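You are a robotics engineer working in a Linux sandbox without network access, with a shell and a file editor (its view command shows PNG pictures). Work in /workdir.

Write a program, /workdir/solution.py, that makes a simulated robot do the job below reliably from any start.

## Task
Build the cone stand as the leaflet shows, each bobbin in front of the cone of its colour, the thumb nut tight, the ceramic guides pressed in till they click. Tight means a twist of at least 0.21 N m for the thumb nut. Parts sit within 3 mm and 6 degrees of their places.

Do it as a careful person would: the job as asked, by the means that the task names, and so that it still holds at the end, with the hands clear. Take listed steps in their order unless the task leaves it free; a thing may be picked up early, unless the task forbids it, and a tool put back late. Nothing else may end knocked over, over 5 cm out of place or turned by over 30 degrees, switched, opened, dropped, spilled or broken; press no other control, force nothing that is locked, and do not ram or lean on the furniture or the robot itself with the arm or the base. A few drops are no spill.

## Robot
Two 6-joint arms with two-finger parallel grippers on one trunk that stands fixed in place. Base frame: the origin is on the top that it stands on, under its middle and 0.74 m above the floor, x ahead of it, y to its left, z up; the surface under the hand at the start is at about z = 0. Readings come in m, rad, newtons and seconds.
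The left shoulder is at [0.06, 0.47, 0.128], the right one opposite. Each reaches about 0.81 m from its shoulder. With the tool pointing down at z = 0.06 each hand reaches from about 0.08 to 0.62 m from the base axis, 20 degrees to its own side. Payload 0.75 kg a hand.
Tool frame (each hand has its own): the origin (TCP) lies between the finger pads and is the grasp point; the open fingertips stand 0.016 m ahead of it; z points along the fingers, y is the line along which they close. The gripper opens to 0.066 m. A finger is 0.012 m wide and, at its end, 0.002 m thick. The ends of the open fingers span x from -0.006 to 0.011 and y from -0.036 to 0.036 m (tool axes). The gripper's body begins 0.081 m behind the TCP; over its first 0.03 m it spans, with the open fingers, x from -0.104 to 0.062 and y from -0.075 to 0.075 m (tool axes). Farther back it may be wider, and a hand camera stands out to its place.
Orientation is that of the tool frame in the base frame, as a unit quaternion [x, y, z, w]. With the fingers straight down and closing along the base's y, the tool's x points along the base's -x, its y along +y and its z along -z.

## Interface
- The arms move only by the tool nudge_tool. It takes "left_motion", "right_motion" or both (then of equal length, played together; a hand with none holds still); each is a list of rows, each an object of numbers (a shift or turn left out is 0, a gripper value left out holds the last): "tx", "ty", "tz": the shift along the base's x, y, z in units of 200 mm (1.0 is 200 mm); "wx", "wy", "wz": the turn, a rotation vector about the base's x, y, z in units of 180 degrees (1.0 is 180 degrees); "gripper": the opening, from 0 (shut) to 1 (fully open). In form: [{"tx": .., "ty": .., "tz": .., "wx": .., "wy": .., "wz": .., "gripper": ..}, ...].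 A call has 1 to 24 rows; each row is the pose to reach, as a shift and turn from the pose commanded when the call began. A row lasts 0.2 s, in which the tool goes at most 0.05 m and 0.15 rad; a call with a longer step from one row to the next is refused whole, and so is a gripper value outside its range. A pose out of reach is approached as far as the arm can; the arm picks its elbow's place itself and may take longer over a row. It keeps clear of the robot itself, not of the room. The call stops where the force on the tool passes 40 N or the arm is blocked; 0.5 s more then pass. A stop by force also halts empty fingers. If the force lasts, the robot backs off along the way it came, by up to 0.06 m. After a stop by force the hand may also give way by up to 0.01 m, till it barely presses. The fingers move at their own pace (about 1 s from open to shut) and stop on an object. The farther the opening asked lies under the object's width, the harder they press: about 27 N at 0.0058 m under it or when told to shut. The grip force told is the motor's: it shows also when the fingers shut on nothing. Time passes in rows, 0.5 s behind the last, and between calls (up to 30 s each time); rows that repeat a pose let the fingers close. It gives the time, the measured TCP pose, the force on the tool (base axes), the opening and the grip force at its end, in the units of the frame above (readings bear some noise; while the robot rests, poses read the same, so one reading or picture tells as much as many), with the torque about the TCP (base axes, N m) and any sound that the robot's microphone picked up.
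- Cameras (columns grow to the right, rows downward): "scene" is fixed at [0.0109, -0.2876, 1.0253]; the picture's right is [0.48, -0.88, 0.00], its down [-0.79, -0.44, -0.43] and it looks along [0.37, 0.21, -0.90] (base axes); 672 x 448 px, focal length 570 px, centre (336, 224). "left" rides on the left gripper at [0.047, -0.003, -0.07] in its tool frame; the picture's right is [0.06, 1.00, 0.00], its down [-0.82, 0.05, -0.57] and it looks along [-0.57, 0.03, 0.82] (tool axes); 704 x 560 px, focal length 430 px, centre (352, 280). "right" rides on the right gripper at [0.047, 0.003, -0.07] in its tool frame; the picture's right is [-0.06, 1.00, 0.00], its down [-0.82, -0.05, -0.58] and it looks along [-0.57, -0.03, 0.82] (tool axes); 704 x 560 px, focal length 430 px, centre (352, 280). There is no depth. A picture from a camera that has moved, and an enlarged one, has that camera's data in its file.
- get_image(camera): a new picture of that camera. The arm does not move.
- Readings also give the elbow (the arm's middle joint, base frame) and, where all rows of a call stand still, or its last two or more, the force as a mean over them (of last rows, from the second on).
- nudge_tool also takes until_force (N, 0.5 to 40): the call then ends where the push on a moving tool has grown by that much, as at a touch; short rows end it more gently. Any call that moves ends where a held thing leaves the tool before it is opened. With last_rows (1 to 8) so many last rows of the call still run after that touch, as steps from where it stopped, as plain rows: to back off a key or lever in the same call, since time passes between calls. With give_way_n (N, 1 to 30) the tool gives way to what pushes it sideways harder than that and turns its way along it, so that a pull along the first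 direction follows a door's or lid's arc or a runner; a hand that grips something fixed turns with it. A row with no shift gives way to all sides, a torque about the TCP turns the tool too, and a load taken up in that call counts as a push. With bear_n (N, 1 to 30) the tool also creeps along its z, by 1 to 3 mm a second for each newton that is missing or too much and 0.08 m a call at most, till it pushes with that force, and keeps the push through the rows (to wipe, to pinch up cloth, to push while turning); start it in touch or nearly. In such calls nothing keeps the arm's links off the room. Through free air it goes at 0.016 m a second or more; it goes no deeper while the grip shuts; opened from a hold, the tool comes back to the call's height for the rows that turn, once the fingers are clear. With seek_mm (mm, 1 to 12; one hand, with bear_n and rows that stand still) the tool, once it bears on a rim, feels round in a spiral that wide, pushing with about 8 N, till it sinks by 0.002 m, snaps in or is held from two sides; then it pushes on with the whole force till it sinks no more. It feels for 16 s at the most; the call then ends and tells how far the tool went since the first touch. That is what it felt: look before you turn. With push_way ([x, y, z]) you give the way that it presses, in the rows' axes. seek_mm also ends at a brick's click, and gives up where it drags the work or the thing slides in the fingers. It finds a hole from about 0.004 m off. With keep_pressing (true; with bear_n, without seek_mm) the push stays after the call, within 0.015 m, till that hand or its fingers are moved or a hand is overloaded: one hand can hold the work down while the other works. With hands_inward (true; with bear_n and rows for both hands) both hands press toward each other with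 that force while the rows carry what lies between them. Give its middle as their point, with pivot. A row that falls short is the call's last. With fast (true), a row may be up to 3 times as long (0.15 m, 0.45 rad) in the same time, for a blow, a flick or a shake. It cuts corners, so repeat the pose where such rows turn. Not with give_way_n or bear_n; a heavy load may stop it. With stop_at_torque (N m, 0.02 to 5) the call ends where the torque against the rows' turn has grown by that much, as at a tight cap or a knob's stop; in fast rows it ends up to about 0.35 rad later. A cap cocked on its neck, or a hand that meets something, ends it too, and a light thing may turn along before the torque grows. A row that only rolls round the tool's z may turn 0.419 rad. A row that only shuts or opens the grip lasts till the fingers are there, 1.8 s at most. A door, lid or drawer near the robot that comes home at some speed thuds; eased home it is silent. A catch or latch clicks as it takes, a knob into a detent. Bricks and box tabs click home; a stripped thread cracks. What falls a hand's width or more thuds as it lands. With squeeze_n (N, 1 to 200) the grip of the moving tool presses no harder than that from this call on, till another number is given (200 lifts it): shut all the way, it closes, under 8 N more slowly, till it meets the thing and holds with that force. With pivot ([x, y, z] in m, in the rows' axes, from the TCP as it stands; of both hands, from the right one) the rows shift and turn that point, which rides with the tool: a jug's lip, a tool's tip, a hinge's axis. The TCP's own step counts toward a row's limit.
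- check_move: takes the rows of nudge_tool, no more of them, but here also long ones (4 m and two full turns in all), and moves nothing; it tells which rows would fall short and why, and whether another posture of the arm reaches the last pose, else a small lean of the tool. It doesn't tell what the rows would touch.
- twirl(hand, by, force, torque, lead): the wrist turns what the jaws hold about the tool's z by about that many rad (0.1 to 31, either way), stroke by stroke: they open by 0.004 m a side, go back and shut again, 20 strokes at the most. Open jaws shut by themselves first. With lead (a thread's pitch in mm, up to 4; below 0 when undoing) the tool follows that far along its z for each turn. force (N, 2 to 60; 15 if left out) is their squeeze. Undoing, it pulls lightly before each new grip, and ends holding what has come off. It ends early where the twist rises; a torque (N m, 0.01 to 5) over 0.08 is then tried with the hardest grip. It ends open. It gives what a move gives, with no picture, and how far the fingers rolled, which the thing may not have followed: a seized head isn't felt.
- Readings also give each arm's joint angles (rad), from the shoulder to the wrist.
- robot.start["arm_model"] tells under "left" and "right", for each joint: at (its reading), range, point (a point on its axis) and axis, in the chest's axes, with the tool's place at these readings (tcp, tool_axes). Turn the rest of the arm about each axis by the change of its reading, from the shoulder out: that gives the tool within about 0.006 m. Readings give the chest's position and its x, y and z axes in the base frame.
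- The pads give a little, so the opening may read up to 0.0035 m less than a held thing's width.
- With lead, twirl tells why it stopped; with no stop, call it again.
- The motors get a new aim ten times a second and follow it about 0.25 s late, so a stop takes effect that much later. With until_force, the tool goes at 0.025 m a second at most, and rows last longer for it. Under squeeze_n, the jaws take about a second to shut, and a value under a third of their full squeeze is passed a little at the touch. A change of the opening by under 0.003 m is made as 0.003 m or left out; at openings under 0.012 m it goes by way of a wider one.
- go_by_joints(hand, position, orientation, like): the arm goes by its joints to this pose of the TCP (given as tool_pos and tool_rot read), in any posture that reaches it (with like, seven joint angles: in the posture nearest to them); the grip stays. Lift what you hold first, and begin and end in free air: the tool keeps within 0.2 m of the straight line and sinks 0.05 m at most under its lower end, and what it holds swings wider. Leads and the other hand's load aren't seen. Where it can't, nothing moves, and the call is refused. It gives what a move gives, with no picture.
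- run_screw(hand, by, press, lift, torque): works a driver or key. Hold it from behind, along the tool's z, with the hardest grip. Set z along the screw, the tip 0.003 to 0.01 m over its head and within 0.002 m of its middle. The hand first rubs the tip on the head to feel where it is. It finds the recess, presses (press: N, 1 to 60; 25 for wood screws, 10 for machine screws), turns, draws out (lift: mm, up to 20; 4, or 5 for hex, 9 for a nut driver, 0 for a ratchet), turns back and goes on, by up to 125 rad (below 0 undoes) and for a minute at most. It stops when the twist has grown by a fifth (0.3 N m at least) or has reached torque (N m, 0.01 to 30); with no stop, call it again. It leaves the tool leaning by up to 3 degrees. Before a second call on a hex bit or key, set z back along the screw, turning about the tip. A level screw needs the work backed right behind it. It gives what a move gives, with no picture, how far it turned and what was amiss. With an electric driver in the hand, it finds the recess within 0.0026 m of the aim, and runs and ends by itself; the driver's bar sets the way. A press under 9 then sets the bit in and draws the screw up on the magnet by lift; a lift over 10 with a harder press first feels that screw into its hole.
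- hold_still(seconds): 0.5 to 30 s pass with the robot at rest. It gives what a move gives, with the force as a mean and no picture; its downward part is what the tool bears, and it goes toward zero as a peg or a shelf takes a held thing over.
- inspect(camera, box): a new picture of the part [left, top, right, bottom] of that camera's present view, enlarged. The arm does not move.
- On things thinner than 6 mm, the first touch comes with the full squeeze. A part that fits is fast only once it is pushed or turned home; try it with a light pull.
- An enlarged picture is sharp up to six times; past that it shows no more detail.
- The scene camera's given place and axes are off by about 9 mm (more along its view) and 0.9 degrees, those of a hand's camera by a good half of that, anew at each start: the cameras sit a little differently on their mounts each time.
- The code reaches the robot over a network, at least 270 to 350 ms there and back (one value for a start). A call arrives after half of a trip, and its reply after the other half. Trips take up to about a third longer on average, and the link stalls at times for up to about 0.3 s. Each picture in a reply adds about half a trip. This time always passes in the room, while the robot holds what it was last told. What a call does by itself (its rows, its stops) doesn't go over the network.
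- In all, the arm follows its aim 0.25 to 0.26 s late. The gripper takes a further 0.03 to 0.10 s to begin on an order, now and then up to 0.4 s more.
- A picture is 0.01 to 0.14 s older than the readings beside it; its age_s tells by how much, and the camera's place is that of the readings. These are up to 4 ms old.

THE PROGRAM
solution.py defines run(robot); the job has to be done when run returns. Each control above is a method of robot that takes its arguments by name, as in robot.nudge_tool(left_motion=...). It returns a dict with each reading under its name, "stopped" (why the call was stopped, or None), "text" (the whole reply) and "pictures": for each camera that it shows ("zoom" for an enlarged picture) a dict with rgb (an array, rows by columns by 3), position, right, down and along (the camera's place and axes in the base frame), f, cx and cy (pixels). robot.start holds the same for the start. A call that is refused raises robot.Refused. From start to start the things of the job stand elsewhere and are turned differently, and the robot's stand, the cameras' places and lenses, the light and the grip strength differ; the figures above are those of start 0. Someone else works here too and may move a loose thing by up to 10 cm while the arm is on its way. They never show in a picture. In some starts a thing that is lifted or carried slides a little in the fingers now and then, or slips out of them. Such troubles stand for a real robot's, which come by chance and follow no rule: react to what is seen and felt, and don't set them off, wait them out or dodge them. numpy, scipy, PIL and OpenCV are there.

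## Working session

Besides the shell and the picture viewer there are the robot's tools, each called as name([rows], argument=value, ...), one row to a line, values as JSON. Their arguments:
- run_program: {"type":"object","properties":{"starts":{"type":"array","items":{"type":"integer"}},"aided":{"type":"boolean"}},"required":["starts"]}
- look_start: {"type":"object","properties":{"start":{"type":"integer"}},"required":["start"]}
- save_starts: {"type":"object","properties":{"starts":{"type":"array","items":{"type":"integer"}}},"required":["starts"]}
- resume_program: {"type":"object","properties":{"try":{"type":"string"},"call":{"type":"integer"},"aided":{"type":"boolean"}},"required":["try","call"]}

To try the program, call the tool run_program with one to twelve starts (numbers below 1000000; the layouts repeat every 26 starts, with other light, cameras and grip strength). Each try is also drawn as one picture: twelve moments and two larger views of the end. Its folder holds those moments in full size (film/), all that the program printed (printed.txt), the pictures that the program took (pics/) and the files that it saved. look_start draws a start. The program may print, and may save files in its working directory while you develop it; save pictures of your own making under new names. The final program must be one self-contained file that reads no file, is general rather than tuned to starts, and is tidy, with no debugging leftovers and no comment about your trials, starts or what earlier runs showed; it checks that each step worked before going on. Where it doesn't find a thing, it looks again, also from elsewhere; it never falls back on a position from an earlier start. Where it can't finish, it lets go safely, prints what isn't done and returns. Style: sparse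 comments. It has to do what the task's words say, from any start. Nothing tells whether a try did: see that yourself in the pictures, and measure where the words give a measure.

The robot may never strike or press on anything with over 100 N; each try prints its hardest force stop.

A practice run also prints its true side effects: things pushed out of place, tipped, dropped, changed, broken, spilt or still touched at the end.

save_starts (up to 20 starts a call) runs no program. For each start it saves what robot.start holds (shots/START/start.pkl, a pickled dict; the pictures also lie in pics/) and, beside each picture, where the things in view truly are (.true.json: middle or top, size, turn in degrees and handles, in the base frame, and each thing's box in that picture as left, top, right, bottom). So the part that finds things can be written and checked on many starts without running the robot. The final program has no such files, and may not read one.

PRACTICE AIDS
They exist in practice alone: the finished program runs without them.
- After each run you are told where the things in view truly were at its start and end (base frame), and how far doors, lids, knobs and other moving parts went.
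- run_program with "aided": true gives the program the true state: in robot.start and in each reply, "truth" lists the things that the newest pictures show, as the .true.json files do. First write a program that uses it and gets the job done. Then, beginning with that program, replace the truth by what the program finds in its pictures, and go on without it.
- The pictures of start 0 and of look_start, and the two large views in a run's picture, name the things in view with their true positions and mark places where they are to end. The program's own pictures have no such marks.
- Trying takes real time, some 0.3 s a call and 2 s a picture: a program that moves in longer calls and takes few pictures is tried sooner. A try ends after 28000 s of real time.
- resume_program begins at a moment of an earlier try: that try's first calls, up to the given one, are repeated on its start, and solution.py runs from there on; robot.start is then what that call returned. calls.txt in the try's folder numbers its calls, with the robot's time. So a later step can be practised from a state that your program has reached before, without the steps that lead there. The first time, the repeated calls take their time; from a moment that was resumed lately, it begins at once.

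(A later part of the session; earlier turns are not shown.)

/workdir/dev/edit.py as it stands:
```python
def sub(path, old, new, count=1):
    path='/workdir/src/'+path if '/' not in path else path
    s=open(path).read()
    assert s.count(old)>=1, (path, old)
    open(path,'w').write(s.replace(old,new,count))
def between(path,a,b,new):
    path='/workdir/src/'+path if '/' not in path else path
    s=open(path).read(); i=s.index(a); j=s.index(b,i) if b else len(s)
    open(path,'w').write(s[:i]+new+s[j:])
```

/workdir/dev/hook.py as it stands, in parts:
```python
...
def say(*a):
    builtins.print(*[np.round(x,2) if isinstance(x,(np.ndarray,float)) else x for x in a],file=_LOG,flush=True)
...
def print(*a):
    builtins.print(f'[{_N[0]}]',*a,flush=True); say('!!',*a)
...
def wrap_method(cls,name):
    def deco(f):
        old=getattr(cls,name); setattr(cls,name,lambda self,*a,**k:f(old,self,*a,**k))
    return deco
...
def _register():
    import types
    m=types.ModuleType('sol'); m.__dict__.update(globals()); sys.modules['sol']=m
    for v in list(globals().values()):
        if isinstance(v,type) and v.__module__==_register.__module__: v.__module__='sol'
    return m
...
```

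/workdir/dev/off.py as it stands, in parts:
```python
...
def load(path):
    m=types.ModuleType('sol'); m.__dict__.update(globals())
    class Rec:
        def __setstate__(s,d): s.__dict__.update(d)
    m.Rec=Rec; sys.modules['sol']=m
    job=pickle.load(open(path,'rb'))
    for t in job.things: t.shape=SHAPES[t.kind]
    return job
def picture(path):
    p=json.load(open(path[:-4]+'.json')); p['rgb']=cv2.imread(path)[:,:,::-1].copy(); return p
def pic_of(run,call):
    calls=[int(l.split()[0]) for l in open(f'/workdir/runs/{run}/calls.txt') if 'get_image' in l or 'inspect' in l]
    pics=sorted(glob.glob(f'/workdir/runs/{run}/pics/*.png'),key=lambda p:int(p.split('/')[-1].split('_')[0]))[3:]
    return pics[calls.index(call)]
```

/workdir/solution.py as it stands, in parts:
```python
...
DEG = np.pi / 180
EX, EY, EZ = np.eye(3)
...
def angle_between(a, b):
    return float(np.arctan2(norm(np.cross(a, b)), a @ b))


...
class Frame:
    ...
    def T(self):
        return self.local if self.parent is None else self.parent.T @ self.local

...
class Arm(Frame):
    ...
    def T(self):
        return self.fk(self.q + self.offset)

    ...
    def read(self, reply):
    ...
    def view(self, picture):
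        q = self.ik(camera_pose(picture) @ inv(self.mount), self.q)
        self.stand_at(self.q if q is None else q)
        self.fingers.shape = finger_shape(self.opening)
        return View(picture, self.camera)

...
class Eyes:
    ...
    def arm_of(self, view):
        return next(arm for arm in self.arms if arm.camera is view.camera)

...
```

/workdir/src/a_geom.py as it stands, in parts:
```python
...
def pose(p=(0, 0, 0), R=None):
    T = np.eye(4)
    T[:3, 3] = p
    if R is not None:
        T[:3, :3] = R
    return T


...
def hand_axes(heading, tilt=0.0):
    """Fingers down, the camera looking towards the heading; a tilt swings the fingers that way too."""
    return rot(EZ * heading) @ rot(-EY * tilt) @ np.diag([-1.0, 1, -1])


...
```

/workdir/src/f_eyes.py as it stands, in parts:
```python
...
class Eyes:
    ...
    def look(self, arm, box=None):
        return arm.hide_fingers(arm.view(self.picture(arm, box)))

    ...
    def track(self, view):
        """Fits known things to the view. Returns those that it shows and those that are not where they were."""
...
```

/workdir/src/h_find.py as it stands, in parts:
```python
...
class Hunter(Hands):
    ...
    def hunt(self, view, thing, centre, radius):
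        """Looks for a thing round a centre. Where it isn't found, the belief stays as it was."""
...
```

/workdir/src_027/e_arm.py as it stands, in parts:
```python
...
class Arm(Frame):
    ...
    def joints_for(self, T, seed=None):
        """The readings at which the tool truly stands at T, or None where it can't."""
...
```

```bash
cd /workdir; cat src/k_job.py; cat dev/hook.py dev/off.py dev/t27.py
```

```text
# ---------------------------------------------------------------- the job

# Per kind, in the leaflet's order: parent, places on it, height of the foot, entry and drop.
SEATS = {
    'bobbin': ('base', PINS, PLATE_TOP, 15.9, 0), 'spindle': ('base', BOSSES, PLATE_TOP, 17.9, 0),
    'dish': ('spindle', [(0, 0)] * 2, 17.9, 87.1, 0), 'felt': ('spindle', [(0, 0)] * 2, 21.9, 83.1, 11),
    'holder': ('spindle', [(0, 0)] * 2, 27.9, 77.1, 0), 'cone': ('spindle', [(0, 0)] * 2, 27.9, 77.1, 2),
    'mast': ('base', [SOCKET], PLATE_TOP, 27.9, 0), 'guide arm': ('mast', [(0, 0)], 200, 24.2, 0),
    'washer': ('mast', [(0, 0)], 209, 15.2, 0.5), 'nut': ('mast', [(0, 0)], 213, 12, 8),
    'guide': ('guide arm', ((-68, 0), (68, 0)), 2, 7, 1.5),
}
SIDES = ('brown', 'blue')
COVERED = ('spindle', 'dish', 'felt', 'holder', 'washer')


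class Job(Handler):
    WOUND, UNWOUND = -2.7, 2.4

    def __init__(self, robot):
        super().__init__(robot)
        self.todo = [(kind, side) for kind, seat in SEATS.items() for side in range(len(seat[1]))]
        self.placed = {('base', 0): self.base}
        self.faults = []

    # -- the base

    def base_cost(self, T):
        """How hard it is for the left hand to reach both spindles and for the right to work on top, beside the camera's pole."""
        bosses, socket = apply(T, np.c_[BOSSES, (0, 0)] * MM), apply(T, np.r_[SOCKET, 0] * MM)
        left = np.linalg.norm((bosses - self.left.shoulder)[:, :2], axis=1).max()
        return left + 4 * max(norm((socket - self.right.shoulder)[:2]) - 0.435, 0) + max(0.2 - socket[0], 2 * (0.152 - bosses[:, 0].min()), 0)

    def slide_route(self):
        """Poses along which the base can slide to its handiest free place. It follows a turn only while it slides."""
        start, cell = self.base.T, 0.006
        rim = Box((-120, -65, 0), (120, 65, 0)).skin(0.015)
        rim = rim[(np.abs(rim[:, :2]) > (0.119, 0.064)).any(1)]
        grid = np.mgrid[0:0.58:cell, -0.42:0.2:cell]
        P = np.c_[grid.reshape(2, -1).T, np.full(grid[0].size, 0.007)]
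        free = [self.fixed_room(P)] + [t.shape.distance(apply(inv(t.T), P)) for t in self.known() if t is not self.base]
        free = np.min(free, 0).reshape(grid[0].shape)

        def room(T):
            return map_coordinates(free, (apply(T, rim)[:, :2] + (0, 0.42)).T / cell, order=1).min()

        least = min(0.012, room(start) - MM)
        ends = [flat_pose(x, y, start[2, 3], yaw_of(start) + turn * DEG) for x in spaced(0.16, 0.3, 0.01)
                for y in spaced(-0.17, 0.0, 0.01) for turn in range(-50, 51, 10)]
        vias = [np.array([x, start[1, 3] + y]) for x in np.r_[start[0, 3], 0.17:0.39:0.03] for y in (0, -0.02, 0.02)]
        for end in sorted(ends, key=lambda T: self.base_cost(T) + 0.025 * norm(gap(T, start)[3:])):
            if room(end) < 0.015:
                continue
            turn, (a, b) = gap(end, start)[5], (start[:2, 3], end[:2, 3])
            for via in sorted(vias, key=lambda p: norm(p - a) + norm(b - p)):
                marks = np.cumsum([0, norm(via - a) + 1e-6, norm(b - via) + 1e-6])
                if marks[2] > 0.3 * abs(turn):
                    way = [flat_pose(*[np.interp(s, marks, c) for c in zip(a, via, b)], start[2, 3], yaw_of(start) + turn * s / marks[2])
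                           for s in spaced(0, marks[2], 0.008)[1:]]
                    if all(room(T) > least for T in way):
                        return way
        return [start]

    def slide_base(self, way):
        """The base is too heavy to lift, so it is slid by its socket."""
        arm, base = self.right, self.base
        holds = [pose(np.r_[SOCKET, 24] * MM - R @ TIP, R) for tilt in (0, 10, 20, 30) for heading in (0, 90, 180, 270)
                 for R in [hand_axes(heading * DEG, tilt * DEG)]]
        costs = [self.cheapest(arm, None, base.T, [h], 0.05, 0.044)[0]
                 + max(self.cheapest(arm, base, T, [h], 0.05, 0.044)[0] for T in way[::-4]) for h in holds]
        if np.isinf(min(costs)):
            raise NoWay('the hand cannot get at the base')
        hold = holds[np.argmin(costs)]
        self.use(arm)
        self.travel(arm, raised(base.T @ hold, 0.04), 0.044)
        self.glance(arm, base)
        arm.go(base.T @ hold, 0.012)
        arm.settle(base.T @ hold)
        arm.grip(0, squeeze_n=200)
        if abs(arm.opening - 0.028) > 4 * MM:
            raise Trouble('the fingers missed the socket')
        hold, lead = inv(base.T) @ arm.tool, np.zeros(6)
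        try:
            for T in way[3::4] + way[-1:]:
                goal = shifted(raised(T @ hold, 0.007), lead)
                if arm.go(goal, 0.008, learn=False) or not 0.024 < arm.opening < 0.034:
                    break
                lead = np.clip(gap(goal, arm.tool), -0.014, 0.014) * (1, 1, 0, 0, 0, 1)
        finally:
            arm.follow([arm.q], learn=False)
            T = arm.tool @ inv(hold)
            base.put(flat_pose(T[0, 3], T[1, 3], base.T[2, 3], yaw_of(T)), doubt((4, 4, 0.5), (0.1, 0.1, 4)))
        self.open_and_rise(arm, 0.046)

    def open_and_rise(self, arm, opening):
        arm.grip(opening)
        self.lift(arm, 0.06)

    def place_base(self):
        self.locate(self.base)
        for slides in range(6):
            way = self.slide_route()
            if self.base_cost(self.base.T) < self.base_cost(way[-1]) + 0.025 + 0.02 * slides:
                return
            try:
                self.slide_base(way)
            except Trouble as trouble:
                print(f'{trouble}; trying again')
                self.open_and_rise(self.right, 0.05)
            self.locate(self.base)

    # -- the thumb nut

    def turn_nut(self, arm, angle, push=0.0, **options):
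        stud, start = pose(arm.load.T[:3, 3], self.placed['mast', 0].T[:3, :3]), raised(arm.tool, -push)
        path = [arm.q]
        for a in spaced(0, angle, 0.14)[1:]:
            q = arm.joints_for(stud @ flat_pose(0, 0, -a * PITCH / (2 * np.pi), -a) @ inv(stud) @ start, path[-1])
            if q is None:
                break
            path.append(q)
        return arm.follow(path[1:] or path, learn=False, idle=0.02, **options)

    def leave_nut(self, arm, nut, seat):
        height, arm.load = seat.offset(nut)[2], None
        arm.grip(0.043)
        nut.put(seat.at(height), doubt((0.3, 0.3, 1.5), 1), seat.parent)
        self.jostle(seat.parent)

    def start_nut(self, arm, nut, seat):
        """Bears down and turns, so that the thread catches before the nut is let go."""
        def bear_down():
            arm.go(self.aim(arm, seat, 3.5 * MM, arm.tool[:3, :3]), 0.004, learn=False)

        try:
            bear_down()
            self.turn_nut(arm, min(self.UNWOUND - arm.q[5], np.pi), 3 * MM, stop_at_torque=0.15)
            if seat.offset(nut)[2] > seat.drop:
                bear_down()
        except Trouble as trouble:
            print(trouble)
        self.leave_nut(arm, nut, seat)

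    def regrip_nut(self, arm, nut, seat):
        arm.follow([np.r_[arm.q[:5], a] for a in spaced(arm.q[5], self.WOUND, 0.14)])
        self.glance(arm, nut, doubt((2, 2, 3), 2))
        axes = turn_onto(arm.tool[:3, 2], -seat.parent.axis) @ arm.tool[:3, :3]
        arm.settle(pose(nut.at(z=HOLDS['nut'][0]) - axes[:, 2] * TIP[2], axes), 0.7 * MM)
        self.take_up(arm, nut)

    def tighten(self, arm):
        """Turns on in small steps till the twist is ample or the fingers slip. Returns the twist read."""
        twists = [0.0, 0.0]
        for _ in range(12):
            self.turn_nut(arm, 0.045)
            twists.append(-arm.twist)
            if min(twists[-2:]) > 0.38:
                break
        return float(np.mean(sorted(twists)[-2:]))

    def screw_down(self, nut, seat):
        """Returns the twist that the seated nut was given, less the wrist's own friction."""
        arm, drags, twists, mishaps = self.right, [0.05], [], 0
        for _ in range(24):
            try:
                self.regrip_nut(arm, nut, seat)
                if not self.turn_nut(arm, self.UNWOUND - arm.q[5], stop_at_torque=0.13):
                    drags.append(-arm.twist)
                elif seat.offset(nut)[2] < 2.5 * MM:
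                    twists.append(self.tighten(arm) - np.median(drags))
                self.leave_nut(arm, nut, seat)
                if max(twists, default=0) > 0.26 or sum(t > 0.15 for t in twists) == 3:
                    break
            except Trouble as trouble:
                print(f'{trouble}; trying again')
                if arm.load:
                    self.leave_nut(arm, nut, seat)
                self.open_and_rise(arm, 0.05)
                mishaps += 1
                if mishaps == 3:
                    raise
        self.open_and_rise(arm, 0.043)
        return max(twists, default=0)

    def fit_nut(self, nut, seat):
        for _ in range(3):
            if nut.parent is not seat.parent or not nut.known:
                self.fit_part(nut, seat, self.start_nut)
            try:
                twist = self.screw_down(nut, seat)
                self.check_seated(self.right, nut, seat)
                if twist < 0.21:
                    self.faults.append(f'the thumb nut is not tight ({twist:.2f} N m)')
                return
            except Trouble as trouble:
                print(f'{trouble}; trying again')
                nut.fitted = False
                self.locate(nut)
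        raise Lost('the thumb nut could not be screwed down')

    # -- the guides

    def press(self, arm, guide, seat):
        """Presses on the guide with shut fingertips till it clicks. The mast leans that way under the push."""
        outwards = unit(seat.at()[:3, 3] - seat.parent.at(z=2))
        crown, nail = seat.at(guide.shape.high[2]), np.array([4, 0, 16.7]) * MM
        for step in (180, 15):
            holds = [pose(-R @ nail, R) for tilt in (0, 8, 15) for heading in range(0, 360, step)
                     for R in [hand_axes(heading * DEG, tilt * DEG)]]
            hold = self.cheapest(arm, guide, crown, holds, 0.025, 0.02)[1]
            if hold is not None:
                break
        else:
            raise NoWay('the fingers cannot get at the guide')

        def tool(height):
            return seat.at(guide.shape.high[2] + height) @ hold

        self.travel(arm, tool(0.018), 0.025)
        self.glance(arm, guide, doubt((1, 1, 3), 2))
        arm.grip(0, squeeze_n=200)
        arm.settle(tool(0.005))
        snaps, rest = arm.snaps, arm.force[2]
        for depth in spaced(0.004, 0.032, 0.004):
            stopped = arm.go(pose(outwards * min(0.3 * depth, 0.005)) @ tool(-depth), 0.003, learn=False)
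            if stopped or arm.snaps > snaps or arm.force[2] - rest > 30:
                break
        arm.go(tool(0.015), 0.008, learn=False)
        self.jostle(seat.parent)
        self.lift(arm, 0.01, 0.025)

    def fit_guide(self, guide, seat):
        def snaps():
            return self.left.snaps + self.right.snaps

        before = snaps()
        for _ in range(4):
            if guide.parent is not seat.parent or not guide.known:
                self.fit_part(guide, seat, self.release)
            try:
                if snaps() == before:
                    self.press(self.worker, guide, seat)
                    self.check_seated(self.worker, guide, seat)
                if snaps() > before:
                    return
            except Trouble as trouble:
                print(f'{trouble}; trying again')
                self.lift(self.worker, 0.04)
                guide.fitted = False
                self.locate(guide)
                guide.fitted = guide.parent is seat.parent
        self.faults.append('a ceramic guide has not clicked home')

    def square_up(self):
        """The mast has play in its socket; a pinch of the flat fingertips sets the guide arm square with the base."""
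        arm, bar = self.right, self.placed['guide arm', 0]
        holds = [pose(EX * x * MM) @ hold_on(bar, hand_axes(heading * DEG, tilt * DEG), False)
                 for x in (-39, 39) for heading in (0, 180) for tilt in (0, 10)]
        for nth in range(4):
            self.jostle(bar)
            view = self.view_of(arm, bar.middle, 0.2, nth)
            if not view or bar not in view.shown:
                continue
            skew = wrap(yaw_of(inv(self.base.T) @ bar.T), np.pi)
            beyond = flat_pose(0, 0, 0, -(1.5 + 0.4 * nth) * skew)
            hold = self.cheapest(arm, bar, bar.T @ beyond, holds, 0.035, 0.04)[1]
            if abs(skew) < 1.3 * DEG or hold is None:
                return
            self.travel(arm, raised(bar.T @ beyond @ hold, 0.035), 0.04)
            self.glance(arm, bar)
            arm.go(bar.T @ beyond @ hold, 0.012)
            arm.settle(bar.T @ beyond @ hold)
            arm.grip(0, squeeze_n=15)
            self.open_and_rise(arm, 0.04)
            bar.parent.correct(np.r_[np.zeros(5), -skew / 2])
            bar.parent.loosen(doubt(0, (0, 0, 2)))

    # -- step by step

    def part_for(self, kind, side):
        loose = [t for t in self.things if t.kind == kind and not t.fitted]
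        if len(COLOURS[kind]) == 1:
            return loose[0]
        for _ in range(3):
            match = [t for t in loose if t.colour == SIDES[side]]
            if len(match) == 1:
                return match[0]
            for thing in loose:
                thing.colour = None
                self.locate(thing)
        raise Lost(f'no {SIDES[side]} {kind} can be told')

    def step(self, kind, side):
        parent, places, z, entry, drop = SEATS[kind]
        seat = Seat(self.placed[parent, side if parent == 'spindle' else 0], *places[side], z, entry, drop)
        part = self.part_for(kind, side)
        if kind == 'nut':
            self.fit_nut(part, seat)
        elif kind == 'guide':
            self.fit_guide(part, seat)
        else:
            self.fit_part(part, seat, self.release_centred if kind == 'cone' else self.release)
        self.placed[kind, side] = part

    def build(self):
        while self.todo:
            self.step(*self.todo[0])
            self.todo.pop(0)
        self.square_up()
        self.audit()

    def audit(self):
        """Looks once more at all that shows on the finished stand."""
        unseen = {part: f'{kind} {side + 1}' for (kind, side), part in self.placed.items() if kind not in COVERED}
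        for nth, arm, distance in product((0, 4), (self.right, self.left), (0.22, 0.33)):
            for part in reversed(list(unseen)):
                view = part in unseen and self.view_of(arm, part.middle, distance, nth)
                for thing in view.shown if view else []:
                    unseen.pop(thing, None)
        self.faults += [f'{name} does not show in its place' for name in unseen.values()]

    def withdraw(self):
        """Lays down what is still held and takes both hands clear."""
        for arm in sorted(self.arms, key=lambda arm: arm.parked):
            for action in (self.put_aside, self.park) if arm.load else (self.park,):
                try:
                    action(arm)
                except Trouble as trouble:
                    print(trouble)


def run(robot):
    job = Job(robot)
    try:
        job.survey()
        job.place_base()
        job.build()
    except (Trouble, Lost) as trouble:
        print(f'Stopped: {trouble}')
    job.withdraw()
    undone = job.faults + [f'{kind} {side + 1} is not fitted' for kind, side in job.todo]
    print('Not done: ' + '; '.join(undone) if undone else 'The cone stand is built.')
"""development only: logging, overlays and checkpoints"""
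import os,pickle,time,sys,builtins,traceback
_LOG=open('log.txt','w')
def say(*a):
    builtins.print(*[np.round(x,2) if isinstance(x,(np.ndarray,float)) else x for x in a],file=_LOG,flush=True)
_N=[0]
def print(*a):
    builtins.print(f'[{_N[0]}]',*a,flush=True); say('!!',*a)
class Rec:
    def __init__(s,robot): s.r=robot; s.start=robot.start; s.Refused=robot.Refused; s.n=0
    def __getattr__(s,name):
        f=getattr(s.r,name)
        def call(**k):
            r=f(**k); s.n+=1; _N[0]=s.n
            if r.get('truth'): s.truth=r['truth']
            if r['stopped'] or r.get('heard'):
                msg=f">> {name} {str(r['stopped'])[:75]} {r.get('heard')}"
                if 'torque grew' in msg or r.get('heard')=='snap': say(s.n,msg)
                else: print(msg)
            return r
        return call
    def __getstate__(s): return {'n':s.n}
    def __setstate__(s,d): s.__dict__.update(d)
def _overlay(view,fit,text):
    im=(255*(view.rgb[:,:,::-1]/255.)**.8).astype(np.uint8)
    if fit is not None and hasattr(fit,'uv'):
        for p,mm in zip(fit.uv,fit.match): cv2.circle(im,(int(p[0]*16),int(p[1]*16)),14,(0,255,0) if mm>.5 else (255,0,255),-1,cv2.LINE_AA,4)
    im=np.ascontiguousarray(im[::-1,::-1]); cv2.putText(im,text,(4,18),0,.55,(0,255,255),1,cv2.LINE_AA); return im
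np.set_printoptions(linewidth=200,suppress=True)
os.makedirs('ov',exist_ok=True); os.makedirs('ck',exist_ok=True)
def wrap_method(cls,name):
    def deco(f):
        old=getattr(cls,name); setattr(cls,name,lambda self,*a,**k:f(old,self,*a,**k))
    return deco
@wrap_method(Eyes,'__init__')
def _(old,self,robot): old(self,Rec(robot)); self.last_fit=(0,0)
@wrap_method(Eyes,'picture')
def _(old,self,arm,box=None):
    p=old(self,arm,box); self.pic=self.robot.n
    cv2.imwrite(f'ov/{self.pic:04d}.jpg',np.ascontiguousarray(p['rgb'][::-1,::-1,::-1]))
    return p
@wrap_method(Eyes,'accept')
def _(old,self,fit):
    old(self,fit); cv2.imwrite(f'ov/{self.pic:04d}.jpg',_overlay(fit.view,fit,f'{self.pic} {fit.score:.2f} z{norm(fit.z):.1f}'))
    self.last_fit=(fit.score,norm(fit.z))
@wrap_method(Eyes,'track')
def _(old,self,view,*a,**k):
    t=time.process_time(); shown,missing=old(self,view,*a,**k)
    say(f'  [{self.pic}] track %.2f z%.1f {time.process_time()-t:.1f}s'%self.last_fit,' '.join(f'{x.kind[:4]}{x.support*100:.0f}' for x in shown),*[f'MISS {x.kind} {x.support:.2f}' for x in missing])
    return shown,missing
@wrap_method(Eyes,'doubt_all')
def _(old,self,view,anchors):
    say(f'  [{self.pic}] wide try',[(a.kind,round(a.support,2)) for a in anchors]); old(self,view,anchors)
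@wrap_method(Eyes,'recheck')
def _(old,self,view,thing,slack):
    T=thing.local.copy(); old(self,view,thing,slack); d=gap(thing.local,T)
    if norm(d)>1e-9: say(f'  [{self.pic}] recheck moved',thing.kind,d[:3]*1e3,d[3:]/DEG,'score %.2f'%self.last_fit[0])
@wrap_method(Eyes,'trials')
def _(old,self,view,thing,centre,radius,*a):
    t=time.process_time(); r=old(self,view,thing,centre,radius,*a)
    say(f'   [{self.pic}] trials {thing.kind} r{radius} {time.process_time()-t:.1f}s',[(round(x[0],2),round(angle_between(x[3].bodies[0].T[:3,2],EZ)/DEG)) for x in r[:4]]); return r
@wrap_method(Eyes,'hunt')
def _(old,self,view,thing,centre,radius,*a,**k):
    ok=old(self,view,thing,centre,radius,*a,**k)
    if ok: say(f'  [{self.pic}] FOUND {thing.kind}',np.round(thing.middle*1e3),'tilt',round(angle_between(thing.axis,EZ)/DEG),thing.colour)
    return ok
def _register():
    import types
    m=types.ModuleType('sol'); m.__dict__.update(globals()); sys.modules['sol']=m
    for v in list(globals().values()):
        if isinstance(v,type) and v.__module__==_register.__module__: v.__module__='sol'
    return m
def checkpoint(job,name):
    _register()
    pickle.dump(job,open(f'ck/{job.robot.n:04d}_{name}.pkl','wb')); say(f'== checkpoint {name} call {job.robot.n} cpu {time.process_time():.0f} {time.strftime("%H:%M:%S")}')
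def restore(robot,path):
    _register(); job=pickle.load(open(path,'rb')); n=job.robot.n
    job.robot=Rec(robot); job.robot.n=_N[0]=n
    for a in job.arms: a.robot=job.robot
    for t in job.things: t.shape=SHAPES[t.kind]
    return job
@wrap_method(Planner,'choose')
def _(old,self,part,seat,f):
    t=time.process_time(); r=old(self,part,seat,f); h=r[1][0]
    say(f'plan {part.kind} {r[0].name} {type(r[2]).__name__} tilt {np.arctan2(-h[2,0],-h[2,2])/DEG:.0f} take {heading_of(part.T@h)/DEG:.0f} at',np.round(part.middle*1e3),f'{time.process_time()-t:.1f}s')
    return r
@wrap_method(Arm,'go')
def _(old,self,goal,*a,**k):
    s=old(self,goal,*a,**k); d=gap(self.tool,goal)
    say(f'      {self.robot.n} go miss {np.round(d[:3]*1e3,1)} {np.round(d[3:]/DEG,1)} F {np.round(self.force)} {np.round(self.opening*1e3,1)}'); return s
@wrap_method(Arm,'grip')
def _(old,self,*a,**k):
    old(self,*a,**k); say(f'  {self.robot.n} grip {self.opening*1e3:.1f}')
@wrap_method(Seat,'offset')
def _(old,self,part):
    o=old(self,part); say(f'    off {np.round(o*1e3,1)} tilt {angle_between(part.axis,self.at()[:3,2])/DEG:.1f}'); return o
@wrap_method(Job,'turn_nut')
def _(old,self,arm,*a,**k):
    s=old(self,arm,*a,**k); say(f'    turn q5 {arm.q[5]:.2f} twist {arm.twist:.2f}'); return s
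@wrap_method(Job,'screw_down')
def _(old,self,*a,**k):
    s=old(self,*a,**k); print(f'twist {s:.2f}'); return s
@wrap_method(Job,'step')
def _(old,self,kind,side):
    checkpoint(self,f'{kind}{side}'.replace(' ','')); old(self,kind,side)
@wrap_method(Job,'place_base')
def _(old,self):
    checkpoint(self,'base'); old(self); say('base',self.base.T[:3,3]*1e3,yaw_of(self.base.T)/DEG,self.base_cost(self.base.T))
@wrap_method(Job,'square_up')
def _(old,self):
    checkpoint(self,'square'); old(self)
@wrap_method(Job,'view_of')
def _(old,self,*a,**k):
    v=old(self,*a,**k)
    if not getattr(self,'todo',1): print('skew %.1f'%(wrap(yaw_of(inv(self.base.T)@self.placed['guide arm',0].T),np.pi)/DEG))
    return v
@wrap_method(Job,'audit')
def _(old,self):
    old(self); checkpoint(self,'end')
    for (kind,side),p in self.placed.items():
        d=inv(self.base.T)@p.T; say('final',kind,side,np.round(d[:3,3]*1e3,1),'tilt %.1f yaw %.1f'%(angle_between(d[:3,2],EZ)/DEG,yaw_of(d)/DEG))
@wrap_method(Handler,'glance')
def _(old,self,arm,thing,*a):
    try: old(self,arm,thing,*a)
    except Trouble:
        _register(); pickle.dump(self,open(f'ck/{self.robot.n:04d}_failed.pkl','wb')); raise
def resume(robot,path):
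    job=restore(robot,path)
    try:
        if path.endswith('base.pkl'): job.place_base()
        job.build()
    except (Trouble,Lost) as trouble: print(f'Stopped: {trouble}')
    job.withdraw(); print('undone',job.faults,job.todo)
exec(open('/workdir/dev/vis.py').read())
import types
def load(path):
    m=types.ModuleType('sol'); m.__dict__.update(globals())
    class Rec:
        def __setstate__(s,d): s.__dict__.update(d)
    m.Rec=Rec; sys.modules['sol']=m
    job=pickle.load(open(path,'rb'))
    for t in job.things: t.shape=SHAPES[t.kind]
    return job
def picture(path):
    p=json.load(open(path[:-4]+'.json')); p['rgb']=cv2.imread(path)[:,:,::-1].copy(); return p
def pic_of(run,call):
    calls=[int(l.split()[0]) for l in open(f'/workdir/runs/{run}/calls.txt') if 'get_image' in l or 'inspect' in l]
    pics=sorted(glob.glob(f'/workdir/runs/{run}/pics/*.png'),key=lambda p:int(p.split('/')[-1].split('_')[0]))[3:]
    return pics[calls.index(call)]
exec(open('/workdir/dev/off.py').read())
J=load(glob.glob('/workdir/runs/027_start147/ck/*_base.pkl')[0]); A=J.right
g=[t for t in J.things if t.kind=='guide'][1]; g.known=False; g.sought=True
ims=[]
for call in (13,17,21,25):
    A.opening=.066; A.q=A.joints_for(pose((.33,-.3,.2),hand_axes(0)))
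    v=A.hide_fingers(A.view(picture(pic_of('027_start147',call))))
    res=[]
    for h in range(-120,-50,15):
        J.suppose(v,g,resting(g.shape,h*DEG,90*DEG,.348,-.282,J.level_at(.348,-.282)),doubt((6,6,1),(1,1,10),(0,0,0)))
        f=J.compare(v,[g]).solve(4,.7); res.append((f.score,f.z,f))
    s,z,f=max(res,key=lambda r:r[0]); f.put(z); T=f.bodies[0].T
    print(call,[round(r[0],2) for r in res],apply(T,g.shape.centre)*1e3,T[:3,2],v.floor)
    c=v.project(apply(T,g.shape.centre)); ims.append(overlay(v,f.bodies,2,f,crop=(c[0]-150,c[1]-130,c[0]+150,c[1]+130)))
montage(ims,2)
```

```bash
cd /workdir; export OMP_NUM_THREADS=1; python3 - <<'E'
exec(open('dev/edit.py').read())
s=open('dev/hook.py').read()
a=s.index("@wrap_method(Eyes,'trials')"); b=s.index("def _register")
s=s[:a]+'''@wrap_method(Hunter,'trials')
def _(old,self,view,thing,guesses,slacks):
    t=time.process_time(); r=old(self,view,thing,guesses,slacks)
    say(f'   [{self.pic}] trials {thing.kind} n{len(guesses)} {time.process_time()-t:.1f}s',[(round(x[0],2),round(angle_between(x[3].bodies[0].T[:3,2],EZ)/DEG)) for x in r[:4]]); return r
@wrap_method(Hunter,'try_part')
def _(old,self,view,thing,point):
    t=time.process_time(); r=old(self,view,thing,point)
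    say(f'   [{self.pic}] try_part {thing.kind} at',np.round(point*1e3),f'{time.process_time()-t:.1f}s'); return r
@wrap_method(Hunter,'hunt')
def _(old,self,view,thing,centre,radius,*a,**k):
    if not thing.large: _register(); pickle.dump((self,self.things.index(thing),centre,radius,view.T,self.arm_of(view).name,view.rgb,view.f,view.c),open(f'ck/{self.robot.n:04d}_hunt{self.things.index(thing)}.pk','wb'))
    ok=old(self,view,thing,centre,radius,*a,**k)
    if ok: say(f'  [{self.pic}] FOUND {thing.kind}',np.round(thing.middle*1e3),'tilt',round(angle_between(thing.axis,EZ)/DEG),thing.colour)
    else: say(f'  [{self.pic}] not found {thing.kind}')
    return ok
'''+s[b:]
open('dev/hook.py','w').write(s)
E
cat dev/vis.py dev/build.py dev/sim.py; python3 dev/build.py dev/hook.py && python3 -m pyflakes solution.py 2>&1 | head; cat runs/027_start147/log.txt | head -80 | cut -c1-200
```

```text
import sys,pickle,time,glob,json
for f in sorted(glob.glob('/workdir/src/*.py')): exec(compile(open(f).read(),f,'exec'))
np.set_printoptions(linewidth=200,suppress=True,precision=2)
def overlay(view,bodies,scale=1,fit=None,crop=None,gamma=0.8,text=None):
    im=(255*(view.rgb[:,:,::-1]/255.)**gamma).astype(np.uint8)
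    im[view.blocked]=im[view.blocked]//2+np.array([30,0,0],np.uint8)
    if fit is not None and hasattr(fit,'uv'): uv,m=fit.uv,fit.match
    else:
        P,t,w,o=trace(view,bodies,4); uv=view.project(P); m=np.ones(len(uv))
    if crop is not None:
        x0,y0,x1,y1=[int(c) for c in crop]; x0=max(x0,0); y0=max(y0,0); im=im[y0:y1,x0:x1]; uv=uv-[x0,y0]
    im=cv2.resize(im,None,fx=scale,fy=scale,interpolation=cv2.INTER_CUBIC if scale>1 else cv2.INTER_AREA)
    for p,mm in zip(uv,m):
        q=(p+.5)*scale-.5
        cv2.circle(im,(int(q[0]*16),int(q[1]*16)),12,(0,255,0) if mm>.5 else (255,0,255),-1,cv2.LINE_AA,4)
    im=np.ascontiguousarray(im[::-1,::-1] if view.h!=448 else im)
    if text is not None: cv2.putText(im,str(text),(4,16),0,.5,(0,255,255),1)
    return im
def montage(ims,nc=2,name='/workdir/v/a.png'):
    H=max(i.shape[0] for i in ims); W=max(i.shape[1] for i in ims)
    ims=[cv2.copyMakeBorder(i,0,H-i.shape[0],0,W-i.shape[1],0) for i in ims]
    while len(ims)%nc: ims.append(ims[0]*0)
    cv2.imwrite(name,np.vstack([np.hstack(ims[i:i+nc]) for i in range(0,len(ims),nc)]))
class Fake:
    def __init__(s,start): s.start=start
import glob,sys
src='\n\n'.join(open(f).read() for f in sorted(glob.glob('/workdir/src/*.py')))
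if len(sys.argv)>1:
    src+='\n\n'+'\n'.join(open(a).read() for a in sys.argv[1:])
open('/workdir/solution.py','w').write(src)
"""kinematic dry run: no pictures, perfect belief; tests planning and routing"""
exec(open('/workdir/dev/vis.py').read()); sys.path.insert(0,'/workdir/dev'); from lay import truth
exec(open('/workdir/dev/data.py').read().split('def dataset')[0].split('\n',1)[1]); 
KIND={'cone stand base':'base','square mast':'mast','spindle':'spindle','cone dish':'dish','felt pad':'felt','cone holder':'holder','brown thread cone':'cone','blue thread cone':'cone','large brown bobbin':'bobbin','large blue bobbin':'bobbin','guide arm':'guide arm','thick washer':'washer','thumb nut':'nut'}
rng=np.random.default_rng(0); OUT=[]; J=None
def follow(self,path,grip=None,learn=True,**k):
    if grip is not None: self.opening=grip
    if learn:
        r=min(J.way_room(self,q,self.opening) for q in path[len(path)//6:len(path)*5//6+1]) if len(path)>8 else 1
        if r<-0.003 and J.moving: OUT.append(f'HIT{r*1e3:.0f}')
    self.q=path[-1]+rng.normal(size=6)*.0007; self.parked=False; self.command=self.fk(self.q)
def grip(self,opening,**k): self.opening=opening if opening>0 else J.width
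Arm.follow=follow; Arm.grip=grip
class V: pass
class Dry(Job):
    moving=False; width=.028
    def refresh(s,arm): v=V(); v.shown=list(s.things); return v
    def glance(s,*a): pass
    def travel(s,*a):
        s.moving=True
        try: return super().travel(*a)
        finally: s.moving=False
    def see_load(s,arm):
        if rng.random()<.15: arm.load.local=pose(TIP)@shifted(np.eye(4),rng.normal(size=6)*[.001,0,.001,0,.03,0])@pose(-TIP)@arm.load.local
    def take_up(s,arm,part): s.width=HOLDS[part.kind][1]*MM; super().take_up(arm,part)
    def choose(s,part,seat,f):
        t=time.time(); r=super().choose(part,seat,f); h=r[1][0]
        OUT.append(f'{part.kind[:3]}{np.arctan2(-h[2,0],-h[2,2])/DEG:.0f}'+('' if r[0] is part.arm else '*')+('' if r[2] is seat else '>up' if r[2].T[2,2]>.9 else '>lie')+('' if r[1][1]>.01 else 't')+(f'({time.time()-t:.0f}s)' if time.time()-t>5 else ''))
        return r
    def screw_down(s,nut,seat): nut.put(seat.at(),doubt(0),seat.parent); s.open_and_rise(s.right,.043); return .3
    def press(s,arm,g,seat): super().press(arm,g,seat); arm.snaps+=1
    def slide_base(s,way): s.width=.028; super().slide_base(way); s.base.put(way[-1],doubt(0)); OUT.append(f'slide{len(way)*8}')
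def print_(*a): OUT.append('['+' '.join(map(str,a)).replace('; trying again','')+']')
import builtins; print=print_
def world(s):
    global J
    st=pickle.load(open(f'/workdir/shots/{s}/start.pkl','rb')); J=Dry(Fake(st))
    T=truth(s); g=lambda n:[t for t in T if n in t['name']]
    b=g('base')[0]; J.base.put(flat_pose(*b['centre'][:2],0,b['yaw']*DEG),doubt(0)); J.base.arm=J.right
    sp=sorted(g('spindle'),key=lambda t:t['centre'][0])[0]; L=flat_pose(*sp['centre'][:2],0,(sp['yaw']-90)*DEG)@pose((0,.09,0))
    m=g('mast')[0]; R=flat_pose(*m['centre'][:2],0,(m['yaw']+90)*DEG)@pose((-.075,.07,0))
    used=set()
    for arm,X in ((J.left,L),(J.right,R)):
        tray=J.trays[arm]; tray.put(X,doubt(0)); tray.arm=arm; rest=[]
        for n,(kind,x,y,z,turn) in enumerate(TRAYS[tray.kind]):
            p=J.add(kind); p.arm=arm; p.home=(x,y,z); p.put(X@flat_pose(x*MM,y*MM,z*MM,turn*DEG),doubt(0),tray); p.colour=SIDES[n%2] if kind=='cone' else SIDES[1-n%2]
            c=[i for i,t in enumerate(T) if KIND.get(t['name'])==kind and norm(t['centre']-p.middle)<.005]
            if c: used.add(c[0])
            else: rest.append(p)
        for p in rest:
            c=[i for i,t in enumerate(T) if KIND.get(t['name'])==p.kind and i not in used]
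            if c:
                t=T[c[0]]; used.add(c[0])
                if t['tilt']>60: p.put(resting(p.shape,rng.uniform(-3.14,3.14),TILTS[p.kind][1]*DEG,*t['centre'][:2],J.level_at(*t['centre'][:2])),doubt(0))
                else: p.put(pose(t['centre']-p.shape.centre),doubt(0))
    J.back=max(J.back,max(apply(t.T,t.shape.skin)[:,0].max() for t in J.known())+.005)
    for a in J.arms: a.follow(J.lifted(a,a.q,.26) or [a.q],a.FULL)
    return J
def scatter(p,reach=.1,lie=.6):
    for _ in range(200):
        x,y=p.middle[:2]+rng.uniform(-reach,reach,2); tilts=TILTS.get(p.kind,(0,)); tilt=rng.choice(tilts[1:]) if len(tilts)>1 and (rng.random()<lie or p.kind in SLENDER) else 0
        T=resting(p.shape,rng.uniform(-3.14,3.14),tilt*DEG,x,y,J.level_at(x,y))
        if J.room(apply(T,p.shape.skin)+EZ*.002,ignore=[p])>.0015: p.put(T,doubt(0)); OUT.append(f'<{p.kind} {x:.2f} {y:.2f} {tilt:.0f}>'); return
if __name__=='__main__':
  mode=sys.argv[1]; rng=np.random.default_rng(int(sys.argv[2]))
  for s in [int(a) for a in sys.argv[3:]] or range(26):
    t0=time.time(); OUT.clear(); world(s)
    loose=[t for t in J.things if not t.large]
    if mode=='g':
        for p in loose:
            if p.kind in('guide','holder'): scatter(p,.1,.8)
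    if mode=='r':
        for i in rng.permutation(len(loose))[:4]: scatter(loose[i],.12)
    try: J.place_base(); OUT.append(f'c{J.base_cost(J.base.T):.2f}'); J.build()
    except (Lost,Trouble) as e: OUT.append(f'STOP {e}')
    J.withdraw()
    o=[x for i,x in enumerate(OUT) if i==0 or x!=OUT[i-1] or x[0]!='[']
    builtins.print(s,f'{time.time()-t0:.0f}s',*o,flush=True)
python3.13: No module named pyflakes
  [7] track 0.94 z1.9 0.0s 
   [7] trials base r0.17 4.9s [(np.float64(0.8), 0), (np.float64(0.53), 0), (np.float64(0.24), 0), (np.float64(0.23), 0)]
  [7] FOUND base [302. -62.  20.] tilt 0 olive
  [9] track 0.80 z2.0 0.0s 
   [9] trials right tray r0.17 1.6s [(np.float64(0.77), 0)]
  [9] FOUND right tray [ 351. -332.   19.] tilt 0 wood
  [11] track 0.85 z2.0 0.7s base77 righ90 bobb83 bobb76 mast83 guid84 wash80 guid73 MISS nut -0.01 MISS guide 0.25
   [11] trials nut r0.04 2.8s [(np.float64(0.79), 0), (np.float64(0.71), 4), (np.float64(0.58), 180), (np.float64(0.58), 180)]
   [12] trials nut r0.012 4.8s [(np.float64(0.7), 0), (np.float64(0.61), 1), (np.float64(0.51), 180), (np.float64(0.5), 180)]
  [12] FOUND nut [ 429. -276.   17.] tilt 0 black
   [12] trials guide r0.04 4.1s [(np.float64(0.51), 90), (np.float64(0.43), 90), (np.float64(0.4), 85), (np.float64(0.39), 90)]
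   [13] trials guide r0.012 6.2s [(np.float64(0.37), 0), (np.float64(0.31), 13), (np.float64(0.26), 180), (np.float64(0.24), 180)]
   [13] trials guide r0.13 24.6s [(np.float64(0.49), 90), (np.float64(0.41), 90), (np.float64(0.41), 90), (np.float64(0.4), 91)]
   [14] trials guide r0.012 8.2s [(np.float64(0.37), 0), (np.float64(0.29), 18), (np.float64(0.24), 180), (np.float64(0.23), 180)]
  [16] track 0.82 z2.6 1.0s base78 righ86 bobb78 bobb81 guid48 nut83 guid83 MISS guide 0.16
   [16] trials guide r0.04 11.2s [(np.float64(0.35), 180), (np.float64(0.35), 180), (np.float64(0.35), 180), (np.float64(0.31), 180)]
   [17] trials guide r0.012 5.6s [(np.float64(0.2), 179), (np.float64(0.2), 179), (np.float64(0.19), 179), (np.float64(0.19), 179)]
   [17] trials guide r0.13 49.9s [(np.float64(0.43), 71), (np.float64(0.39), 90), (np.float64(0.35), 90), (np.float64(0.34), 91)]
   [18] trials guide r0.012 6.5s [(np.float64(0.21), 180), (np.float64(0.2), 179), (np.float64(0.2), 179), (np.float64(0.18), 179)]
  [20] track 0.85 z1.4 0.8s base87 righ88 guid73 wash81 nut72 guid74 MISS guide 0.18
   [20] trials guide r0.04 10.1s [(np.float64(0.46), 90), (np.float64(0.37), 90), (np.float64(0.36), 90), (np.float64(0.34), 92)]
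   [21] trials guide r0.012 5.0s [(np.float64(0.29), 0), (np.float64(0.28), 90), (np.float64(0.23), 105), (np.float64(0.21), 10)]
   [21] trials guide r0.13 43.8s [(np.float64(0.5), 90), (np.float64(0.39), 90), (np.float64(0.34), 90), (np.float64(0.29), 100)]
   [22] trials guide r0.012 4.7s [(np.float64(0.3), 90), (np.float64(0.28), 0), (np.float64(0.27), 6), (np.float64(0.28), 90)]
  [24] track 0.84 z1.0 0.7s base90 righ90 bobb72 bobb79 guid82 wash76 nut82 guid73 MISS guide 0.26
   [24] trials guide r0.04 5.1s [(np.float64(0.36), 90), (np.float64(0.33), 90), (np.float64(0.33), 101), (np.float64(0.31), 90)]
   [25] trials guide r0.012 6.0s [(np.float64(0.3), 180), (np.float64(0.29), 180), (np.float64(0.29), 180), (np.float64(0.28), 180)]
   [25] trials guide r0.13 28.4s [(np.float64(0.41), 90), (np.float64(0.41), 97), (np.float64(0.39), 90), (np.float64(0.33), 92)]
   [26] trials guide r0.012 5.5s [(np.float64(0.29), 179), (np.float64(0.27), 180), (np.float64(0.26), 180), (np.float64(0.33), 90)]
  [28] track 0.85 z0.9 0.7s base77 righ90 bobb89 mast80 guid86 wash82 nut87 guid75 MISS guide 0.25
   [28] trials guide r0.04 5.1s [(np.float64(0.49), 90), (np.float64(0.39), 90), (np.float64(0.37), 90), (np.float64(0.34), 81)]
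   [29] trials guide r0.012 6.5s [(np.float64(0.37), 8), (np.float64(0.37), 0), (np.float64(0.37), 90), (np.float64(0.23), 180)]
   [29] trials guide r0.13 35.1s [(np.float64(0.48), 90), (np.float64(0.38), 85), (np.float64(0.35), 90), (np.float64(0.33), 90)]
   [30] trials guide r0.012 5.5s [(np.float64(0.36), 8), (np.float64(0.34), 90), (np.float64(0.32), 0), (np.float64(0.25), 172)]
   [31] trials guide r0.012 1.1s [(np.float64(0.35), 90)]
  [33] track 0.84 z1.2 0.4s base87 righ89 bobb75 bobb71 guid85 wash82 nut83 guid80
   [33] trials guide r0.12 29.6s [(np.float64(0.42), 90), (np.float64(0.32), 90), (np.float64(0.32), 104), (np.float64(0.32), 90)]
   [34] trials guide r0.012 6.5s [(np.float64(0.25), 180), (np.float64(0.25), 180), (np.float64(0.25), 180), (np.float64(0.25), 180)]
  [36] track 0.81 z1.8 0.3s base79 righ86 bobb71 bobb78 guid84 nut80 guid75
   [36] trials guide r0.12 27.3s [(np.float64(0.51), 90), (np.float64(0.43), 90), (np.float64(0.41), 73), (np.float64(0.38), 90)]
   [37] trials guide r0.012 4.9s [(np.float64(0.51), 62), (np.float64(0.32), 90), (np.float64(0.28), 90), (np.float64(0.25), 180)]
  [39] track 0.87 z1.8 0.2s base89 righ95 mast58 wash81 nut79
   [39] trials guide r0.12 30.1s [(np.float64(0.61), 98), (np.float64(0.58), 97), (np.float64(0.57), 90), (np.float64(0.54), 90)]
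   [40] trials guide r0.012 4.7s [(np.float64(0.32), 99), (np.float64(0.35), 99), (np.float64(0.32), 81), (np.float64(0.28), 90)]
   [41] trials guide r0.012 4.2s [(np.float64(0.35), 99), (np.float64(0.3), 90), (np.float64(0.29), 81), (np.float64(0.33), 80)]
  [43] track 0.83 z1.4 0.4s righ88 bobb73 bobb79 mast80 guid84 wash77 nut73 guid72
   [43] trials guide r0.12 26.6s [(np.float64(0.41), 90), (np.float64(0.41), 90), (np.float64(0.38), 90), (np.float64(0.36), 82)]
   [44] trials guide r0.012 4.4s [(np.float64(0.31), 90), (np.float64(0.25), 90), (np.float64(0.23), 90), (np.float64(0.2), 180)]
  [46] track 0.79 z2.2 0.3s base80 righ71
   [46] trials guide r0.12 23.7s [(np.float64(0.43), 90), (np.float64(0.41), 90), (np.float64(0.4), 78), (np.float64(0.4), 90)]
   [47] trials guide r0.012 4.3s [(np.float64(0.3), 90), (np.float64(0.22), 84)]
   [48] trials guide r0.012 2.7s [(np.float64(0.19), 82), (np.float64(0.17), 90)]
  [50] track 0.87 z2.0 0.3s righ93 bobb86 mast83 wash81 nut76
   [50] trials guide r0.12 32.7s [(np.float64(0.25), 90), (np.float64(0.25), 90), (np.float64(0.23), 90), (np.float64(0.22), 90)]
  [52] track 0.82 z3.7 0.3s base76 righ90 guid86
   [52] trials guide r0.12 32.7s [(np.float64(0.27), 90), (np.float64(0.23), 90), (np.float64(0.22), 90), (np.float64(0.18), 89)]
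  [54] track 0.86 z1.3 0.2s base85 righ80
   [54] trials guide r0.12 23.5s [(np.float64(0.52), 90), (np.float64(0.5), 90), (np.float64(0.45), 90), (np.float64(0.43), 90)]
   [55] trials guide r0.012 4.4s [(np.float64(0.37), 83), (np.float64(0.31), 90), (np.float64(0.32), 97), (np.float64(0.32), 97)]
   [56] trials guide r0.012 4.8s [(np.float64(0.36), 83), (np.float64(0.36), 97), (np.float64(0.33), 90), (np.float64(0.3), 90)]
  [58] track 0.86 z1.1 0.4s righ89 bobb76 bobb78 mast90 guid88
   [58] trials guide r0.12 24.8s [(np.float64(0.28), 90), (np.float64(0.26), 95), (np.float64(0.19), 90), (np.float64(0.18), 88)]
  [60] track 0.75 z4.0 0.3s base74 righ74
   [60] trials guide r0.12 35.2s [(np.float64(0.33), 90), (np.float64(0.24), 80), (np.float64(0.27), 79), (np.float64(0.25), 90)]
   [61] trials guide r0.012 2.7s [(np.float64(0.14), 90), (np.float64(0.08), 79)]
  [63] track 0.72 z1.5 0.2s righ72 bobb47 bobb65 guid80
   [63] trials guide r0.12 17.5s [(np.float64(0.24), 73), (np.float64(0.2), 90), (np.float64(0.2), 90), (np.float64(0.07), 78)]
  [65] track 0.77 z1.1 0.2s righ79 mast41
   [65] trials guide r0.12 27.1s [(np.float64(0.2), 71), (np.float64(0.17), 90), (np.float64(0.17), 90), (np.float64(0.18), 90)]
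  [68] track 0.83 z2.1 0.2s base83
   [68] trials guide r0.12 34.9s [(np.float64(0.5), 90), (np.float64(0.46), 90), (np.float64(0.45), 90), (np.float64(0.39), 91)]
   [69] trials guide r0.012 3.9s [(np.float64(0.28), 90), (np.float64(0.22), 90), (np.float64(0.21), 90), (np.float64(0.18), 90)]
   [70] trials guide r0.012 3.3s [(np.float64(0.25), 90), (np.float64(0.26), 90), (np.float64(0.21), 90), (np.float64(0.17), 90)]
   [71] trials guide r0.012 3.7s [(np.float64(0.31), 99), (np.float64(0.24), 100), (np.float64(0.24), 99), (np.float64(0.19), 90)]
  [73] track 0.83 z2.1 0.0s 
   [73] trials guide r0.12 28.0s [(np.float64(0.53), 90), (np.float64(0.55), 90), (np.float64(0.5), 90), (np.float64(0.49), 92)]
   [74] trials guide r0.012 4.1s [(np.float64(0.33), 98), (np.float64(0.29), 90), (np.float64(0.27), 90), (np.float64(0.27), 99)]
   [75] trials guide r0.012 4.3s [(np.float64(0.44), 82), (np.float64(0.38), 90), (np.float64(0.38), 83), (np.float64(0.36), 90)]
   [76] trials guide r0.012 4.7s [(np.float64(0.34), 90), (np.float64(0.31), 90), (np.float64(0.21), 90), (np.float64(0.03), 91)]
  [79] track 0.81 z1.3 0.5s base71 righ90 bobb67 bobb70 mast82 guid86 wash71 nut75 guid72
```

```bash
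cd /workdir; export OMP_NUM_THREADS=1; cat > dev/t28.py <<'E'
exec(open('/workdir/dev/off.py').read())
def fake_zoom(J,arm,pic,real=None):
    def picture_(a,box=None):
        if box is None: return pic
        if real is not None: return real
        x0,y0,x1,y1=[int(v) for v in box]; s=min(704/(x1-x0),560/(y1-y0))
        p=dict(pic); p['rgb']=cv2.resize(pic['rgb'][y0:y1,x0:x1],None,fx=s,fy=s,interpolation=cv2.INTER_CUBIC)
        p['f']=pic['f']*s; p['cx']=(pic['cx']-x0)*s; p['cy']=(pic['cy']-y0)*s
        return p
    J.picture=picture_
def logged(J):
    tp=J.try_part; tr=J.trials
    def try_part(view,thing,point):
        t=time.time(); r=tp(view,thing,point)
        print('   part at',np.round(point*1e3),f'{time.time()-t:.1f}s',[(round(float(x[0]),2),round(angle_between(x[3].bodies[0].T[:3,2],EZ)/DEG)) for x in r[:4]]); return r
    J.try_part=try_part
if __name__=='__main__':
  ims=[]
  for call,z in ((11,13),(16,17),(20,21),(24,25),(28,29),(33,None),(36,37),(43,None)):
    J=load(glob.glob('/workdir/runs/027_start147/ck/*_base.pkl')[0]); A=J.right
    g=[t for t in J.things if t.kind=='guide'][1]; g.known=False; g.sought=True
    A.opening=.066; A.q=A.joints_for(pose((.33,-.3,.2),hand_axes(0)))
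    fake_zoom(J,A,picture(pic_of('027_start147',call))); logged(J)
    v=J.look(A); J.track(v); t=time.time()
    ok=J.hunt(v,g,(.35,-.26),.16)
    print(call,ok,f'{time.time()-t:.1f}s',g.middle*1e3,angle_between(g.axis,EZ)/DEG)
E
python3 dev/t28.py
```

```text
   part at [ 346. -286.   20.] 8.2s [(0.39, 62), (0.3, 61), (0.3, 61), (0.26, 90)]
   part at [ 346. -300.   20.] 8.0s [(0.28, 90), (0.21, 99), (0.2, 15), (0.16, 145)]
   part at [ 318. -192.   20.] 2.8s []
11 False 19.3s [ 236.6  -355.61    7.54] 98.04432654823943
   part at [ 346. -284.   20.] 5.0s [(0.5, 62), (0.4, 61), (0.18, 115)]
   part at [ 320. -190.   20.] 4.0s []
   part at [ 510. -174.   20.] 4.8s []
16 False 13.9s [ 236.59 -355.59    7.54] 98.0486649594196
   part at [ 344. -286.   20.] 5.4s [(0.44, 62), (0.36, 62), (0.26, 61)]
   part at [ 352. -298.   20.] 7.0s [(0.35, 61)]
   part at [ 334. -296.   20.] 5.3s [(0.45, 62), (0.35, 62), (0.15, 87)]
20 False 17.9s [ 236.69 -355.7     7.54] 98.0533960635475
   part at [ 342. -284.   20.] 5.1s [(0.41, 62), (0.31, 62), (0.19, 67), (0.18, 115)]
   part at [ 346. -298.   20.] 5.2s [(0.24, 61), (0.17, 87), (0.15, 151), (0.15, 88)]
   part at [ 354. -254.   20.] 5.0s [(0.19, 180), (0.17, 97), (0.16, 170), (0.13, 158)]
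24 False 15.4s [ 236.59 -355.62    7.54] 98.04732196978294
   part at [ 344. -286.   20.] 7.4s [(0.38, 62), (0.3, 61), (0.24, 60)]
   part at [ 352. -298.   20.] 7.0s [(0.27, 61)]
   part at [ 334. -296.   20.] 6.7s [(0.38, 62), (0.29, 61), (0.18, 5), (0.13, 154)]
28 False 21.2s [ 236.75 -355.79    7.54] 98.04576498735537
   part at [ 342. -284.   20.] 5.6s [(0.44, 62), (0.39, 61), (0.35, 61), (0.2, 113)]
   part at [ 510. -156.   20.] 6.1s []
   part at [ 346. -298.   20.] 4.6s [(0.22, 71)]
33 False 16.5s [ 236.59 -355.6     7.54] 98.04721821918736
   part at [ 344. -284.   20.] 4.6s [(0.47, 62), (0.36, 61), (0.29, 67), (0.29, 62)]
   part at [ 344. -298.   20.] 6.4s [(0.19, 45), (0.18, 25)]
   part at [ 510. -146.   20.] 4.9s []
36 False 16.1s [ 236.6  -355.6     7.54] 98.04620330396067
   part at [ 344. -286.   20.] 5.1s [(0.48, 62), (0.39, 61), (0.38, 61), (0.24, 51)]
   part at [ 342. -300.   20.] 5.2s [(0.43, 62), (0.3, 63), (0.27, 62), (0.16, 129)]
   part at [ 358. -286.   20.] 6.3s [(0.17, 51)]
43 False 16.8s [ 236.61 -355.61    7.54] 98.04334961191061
```

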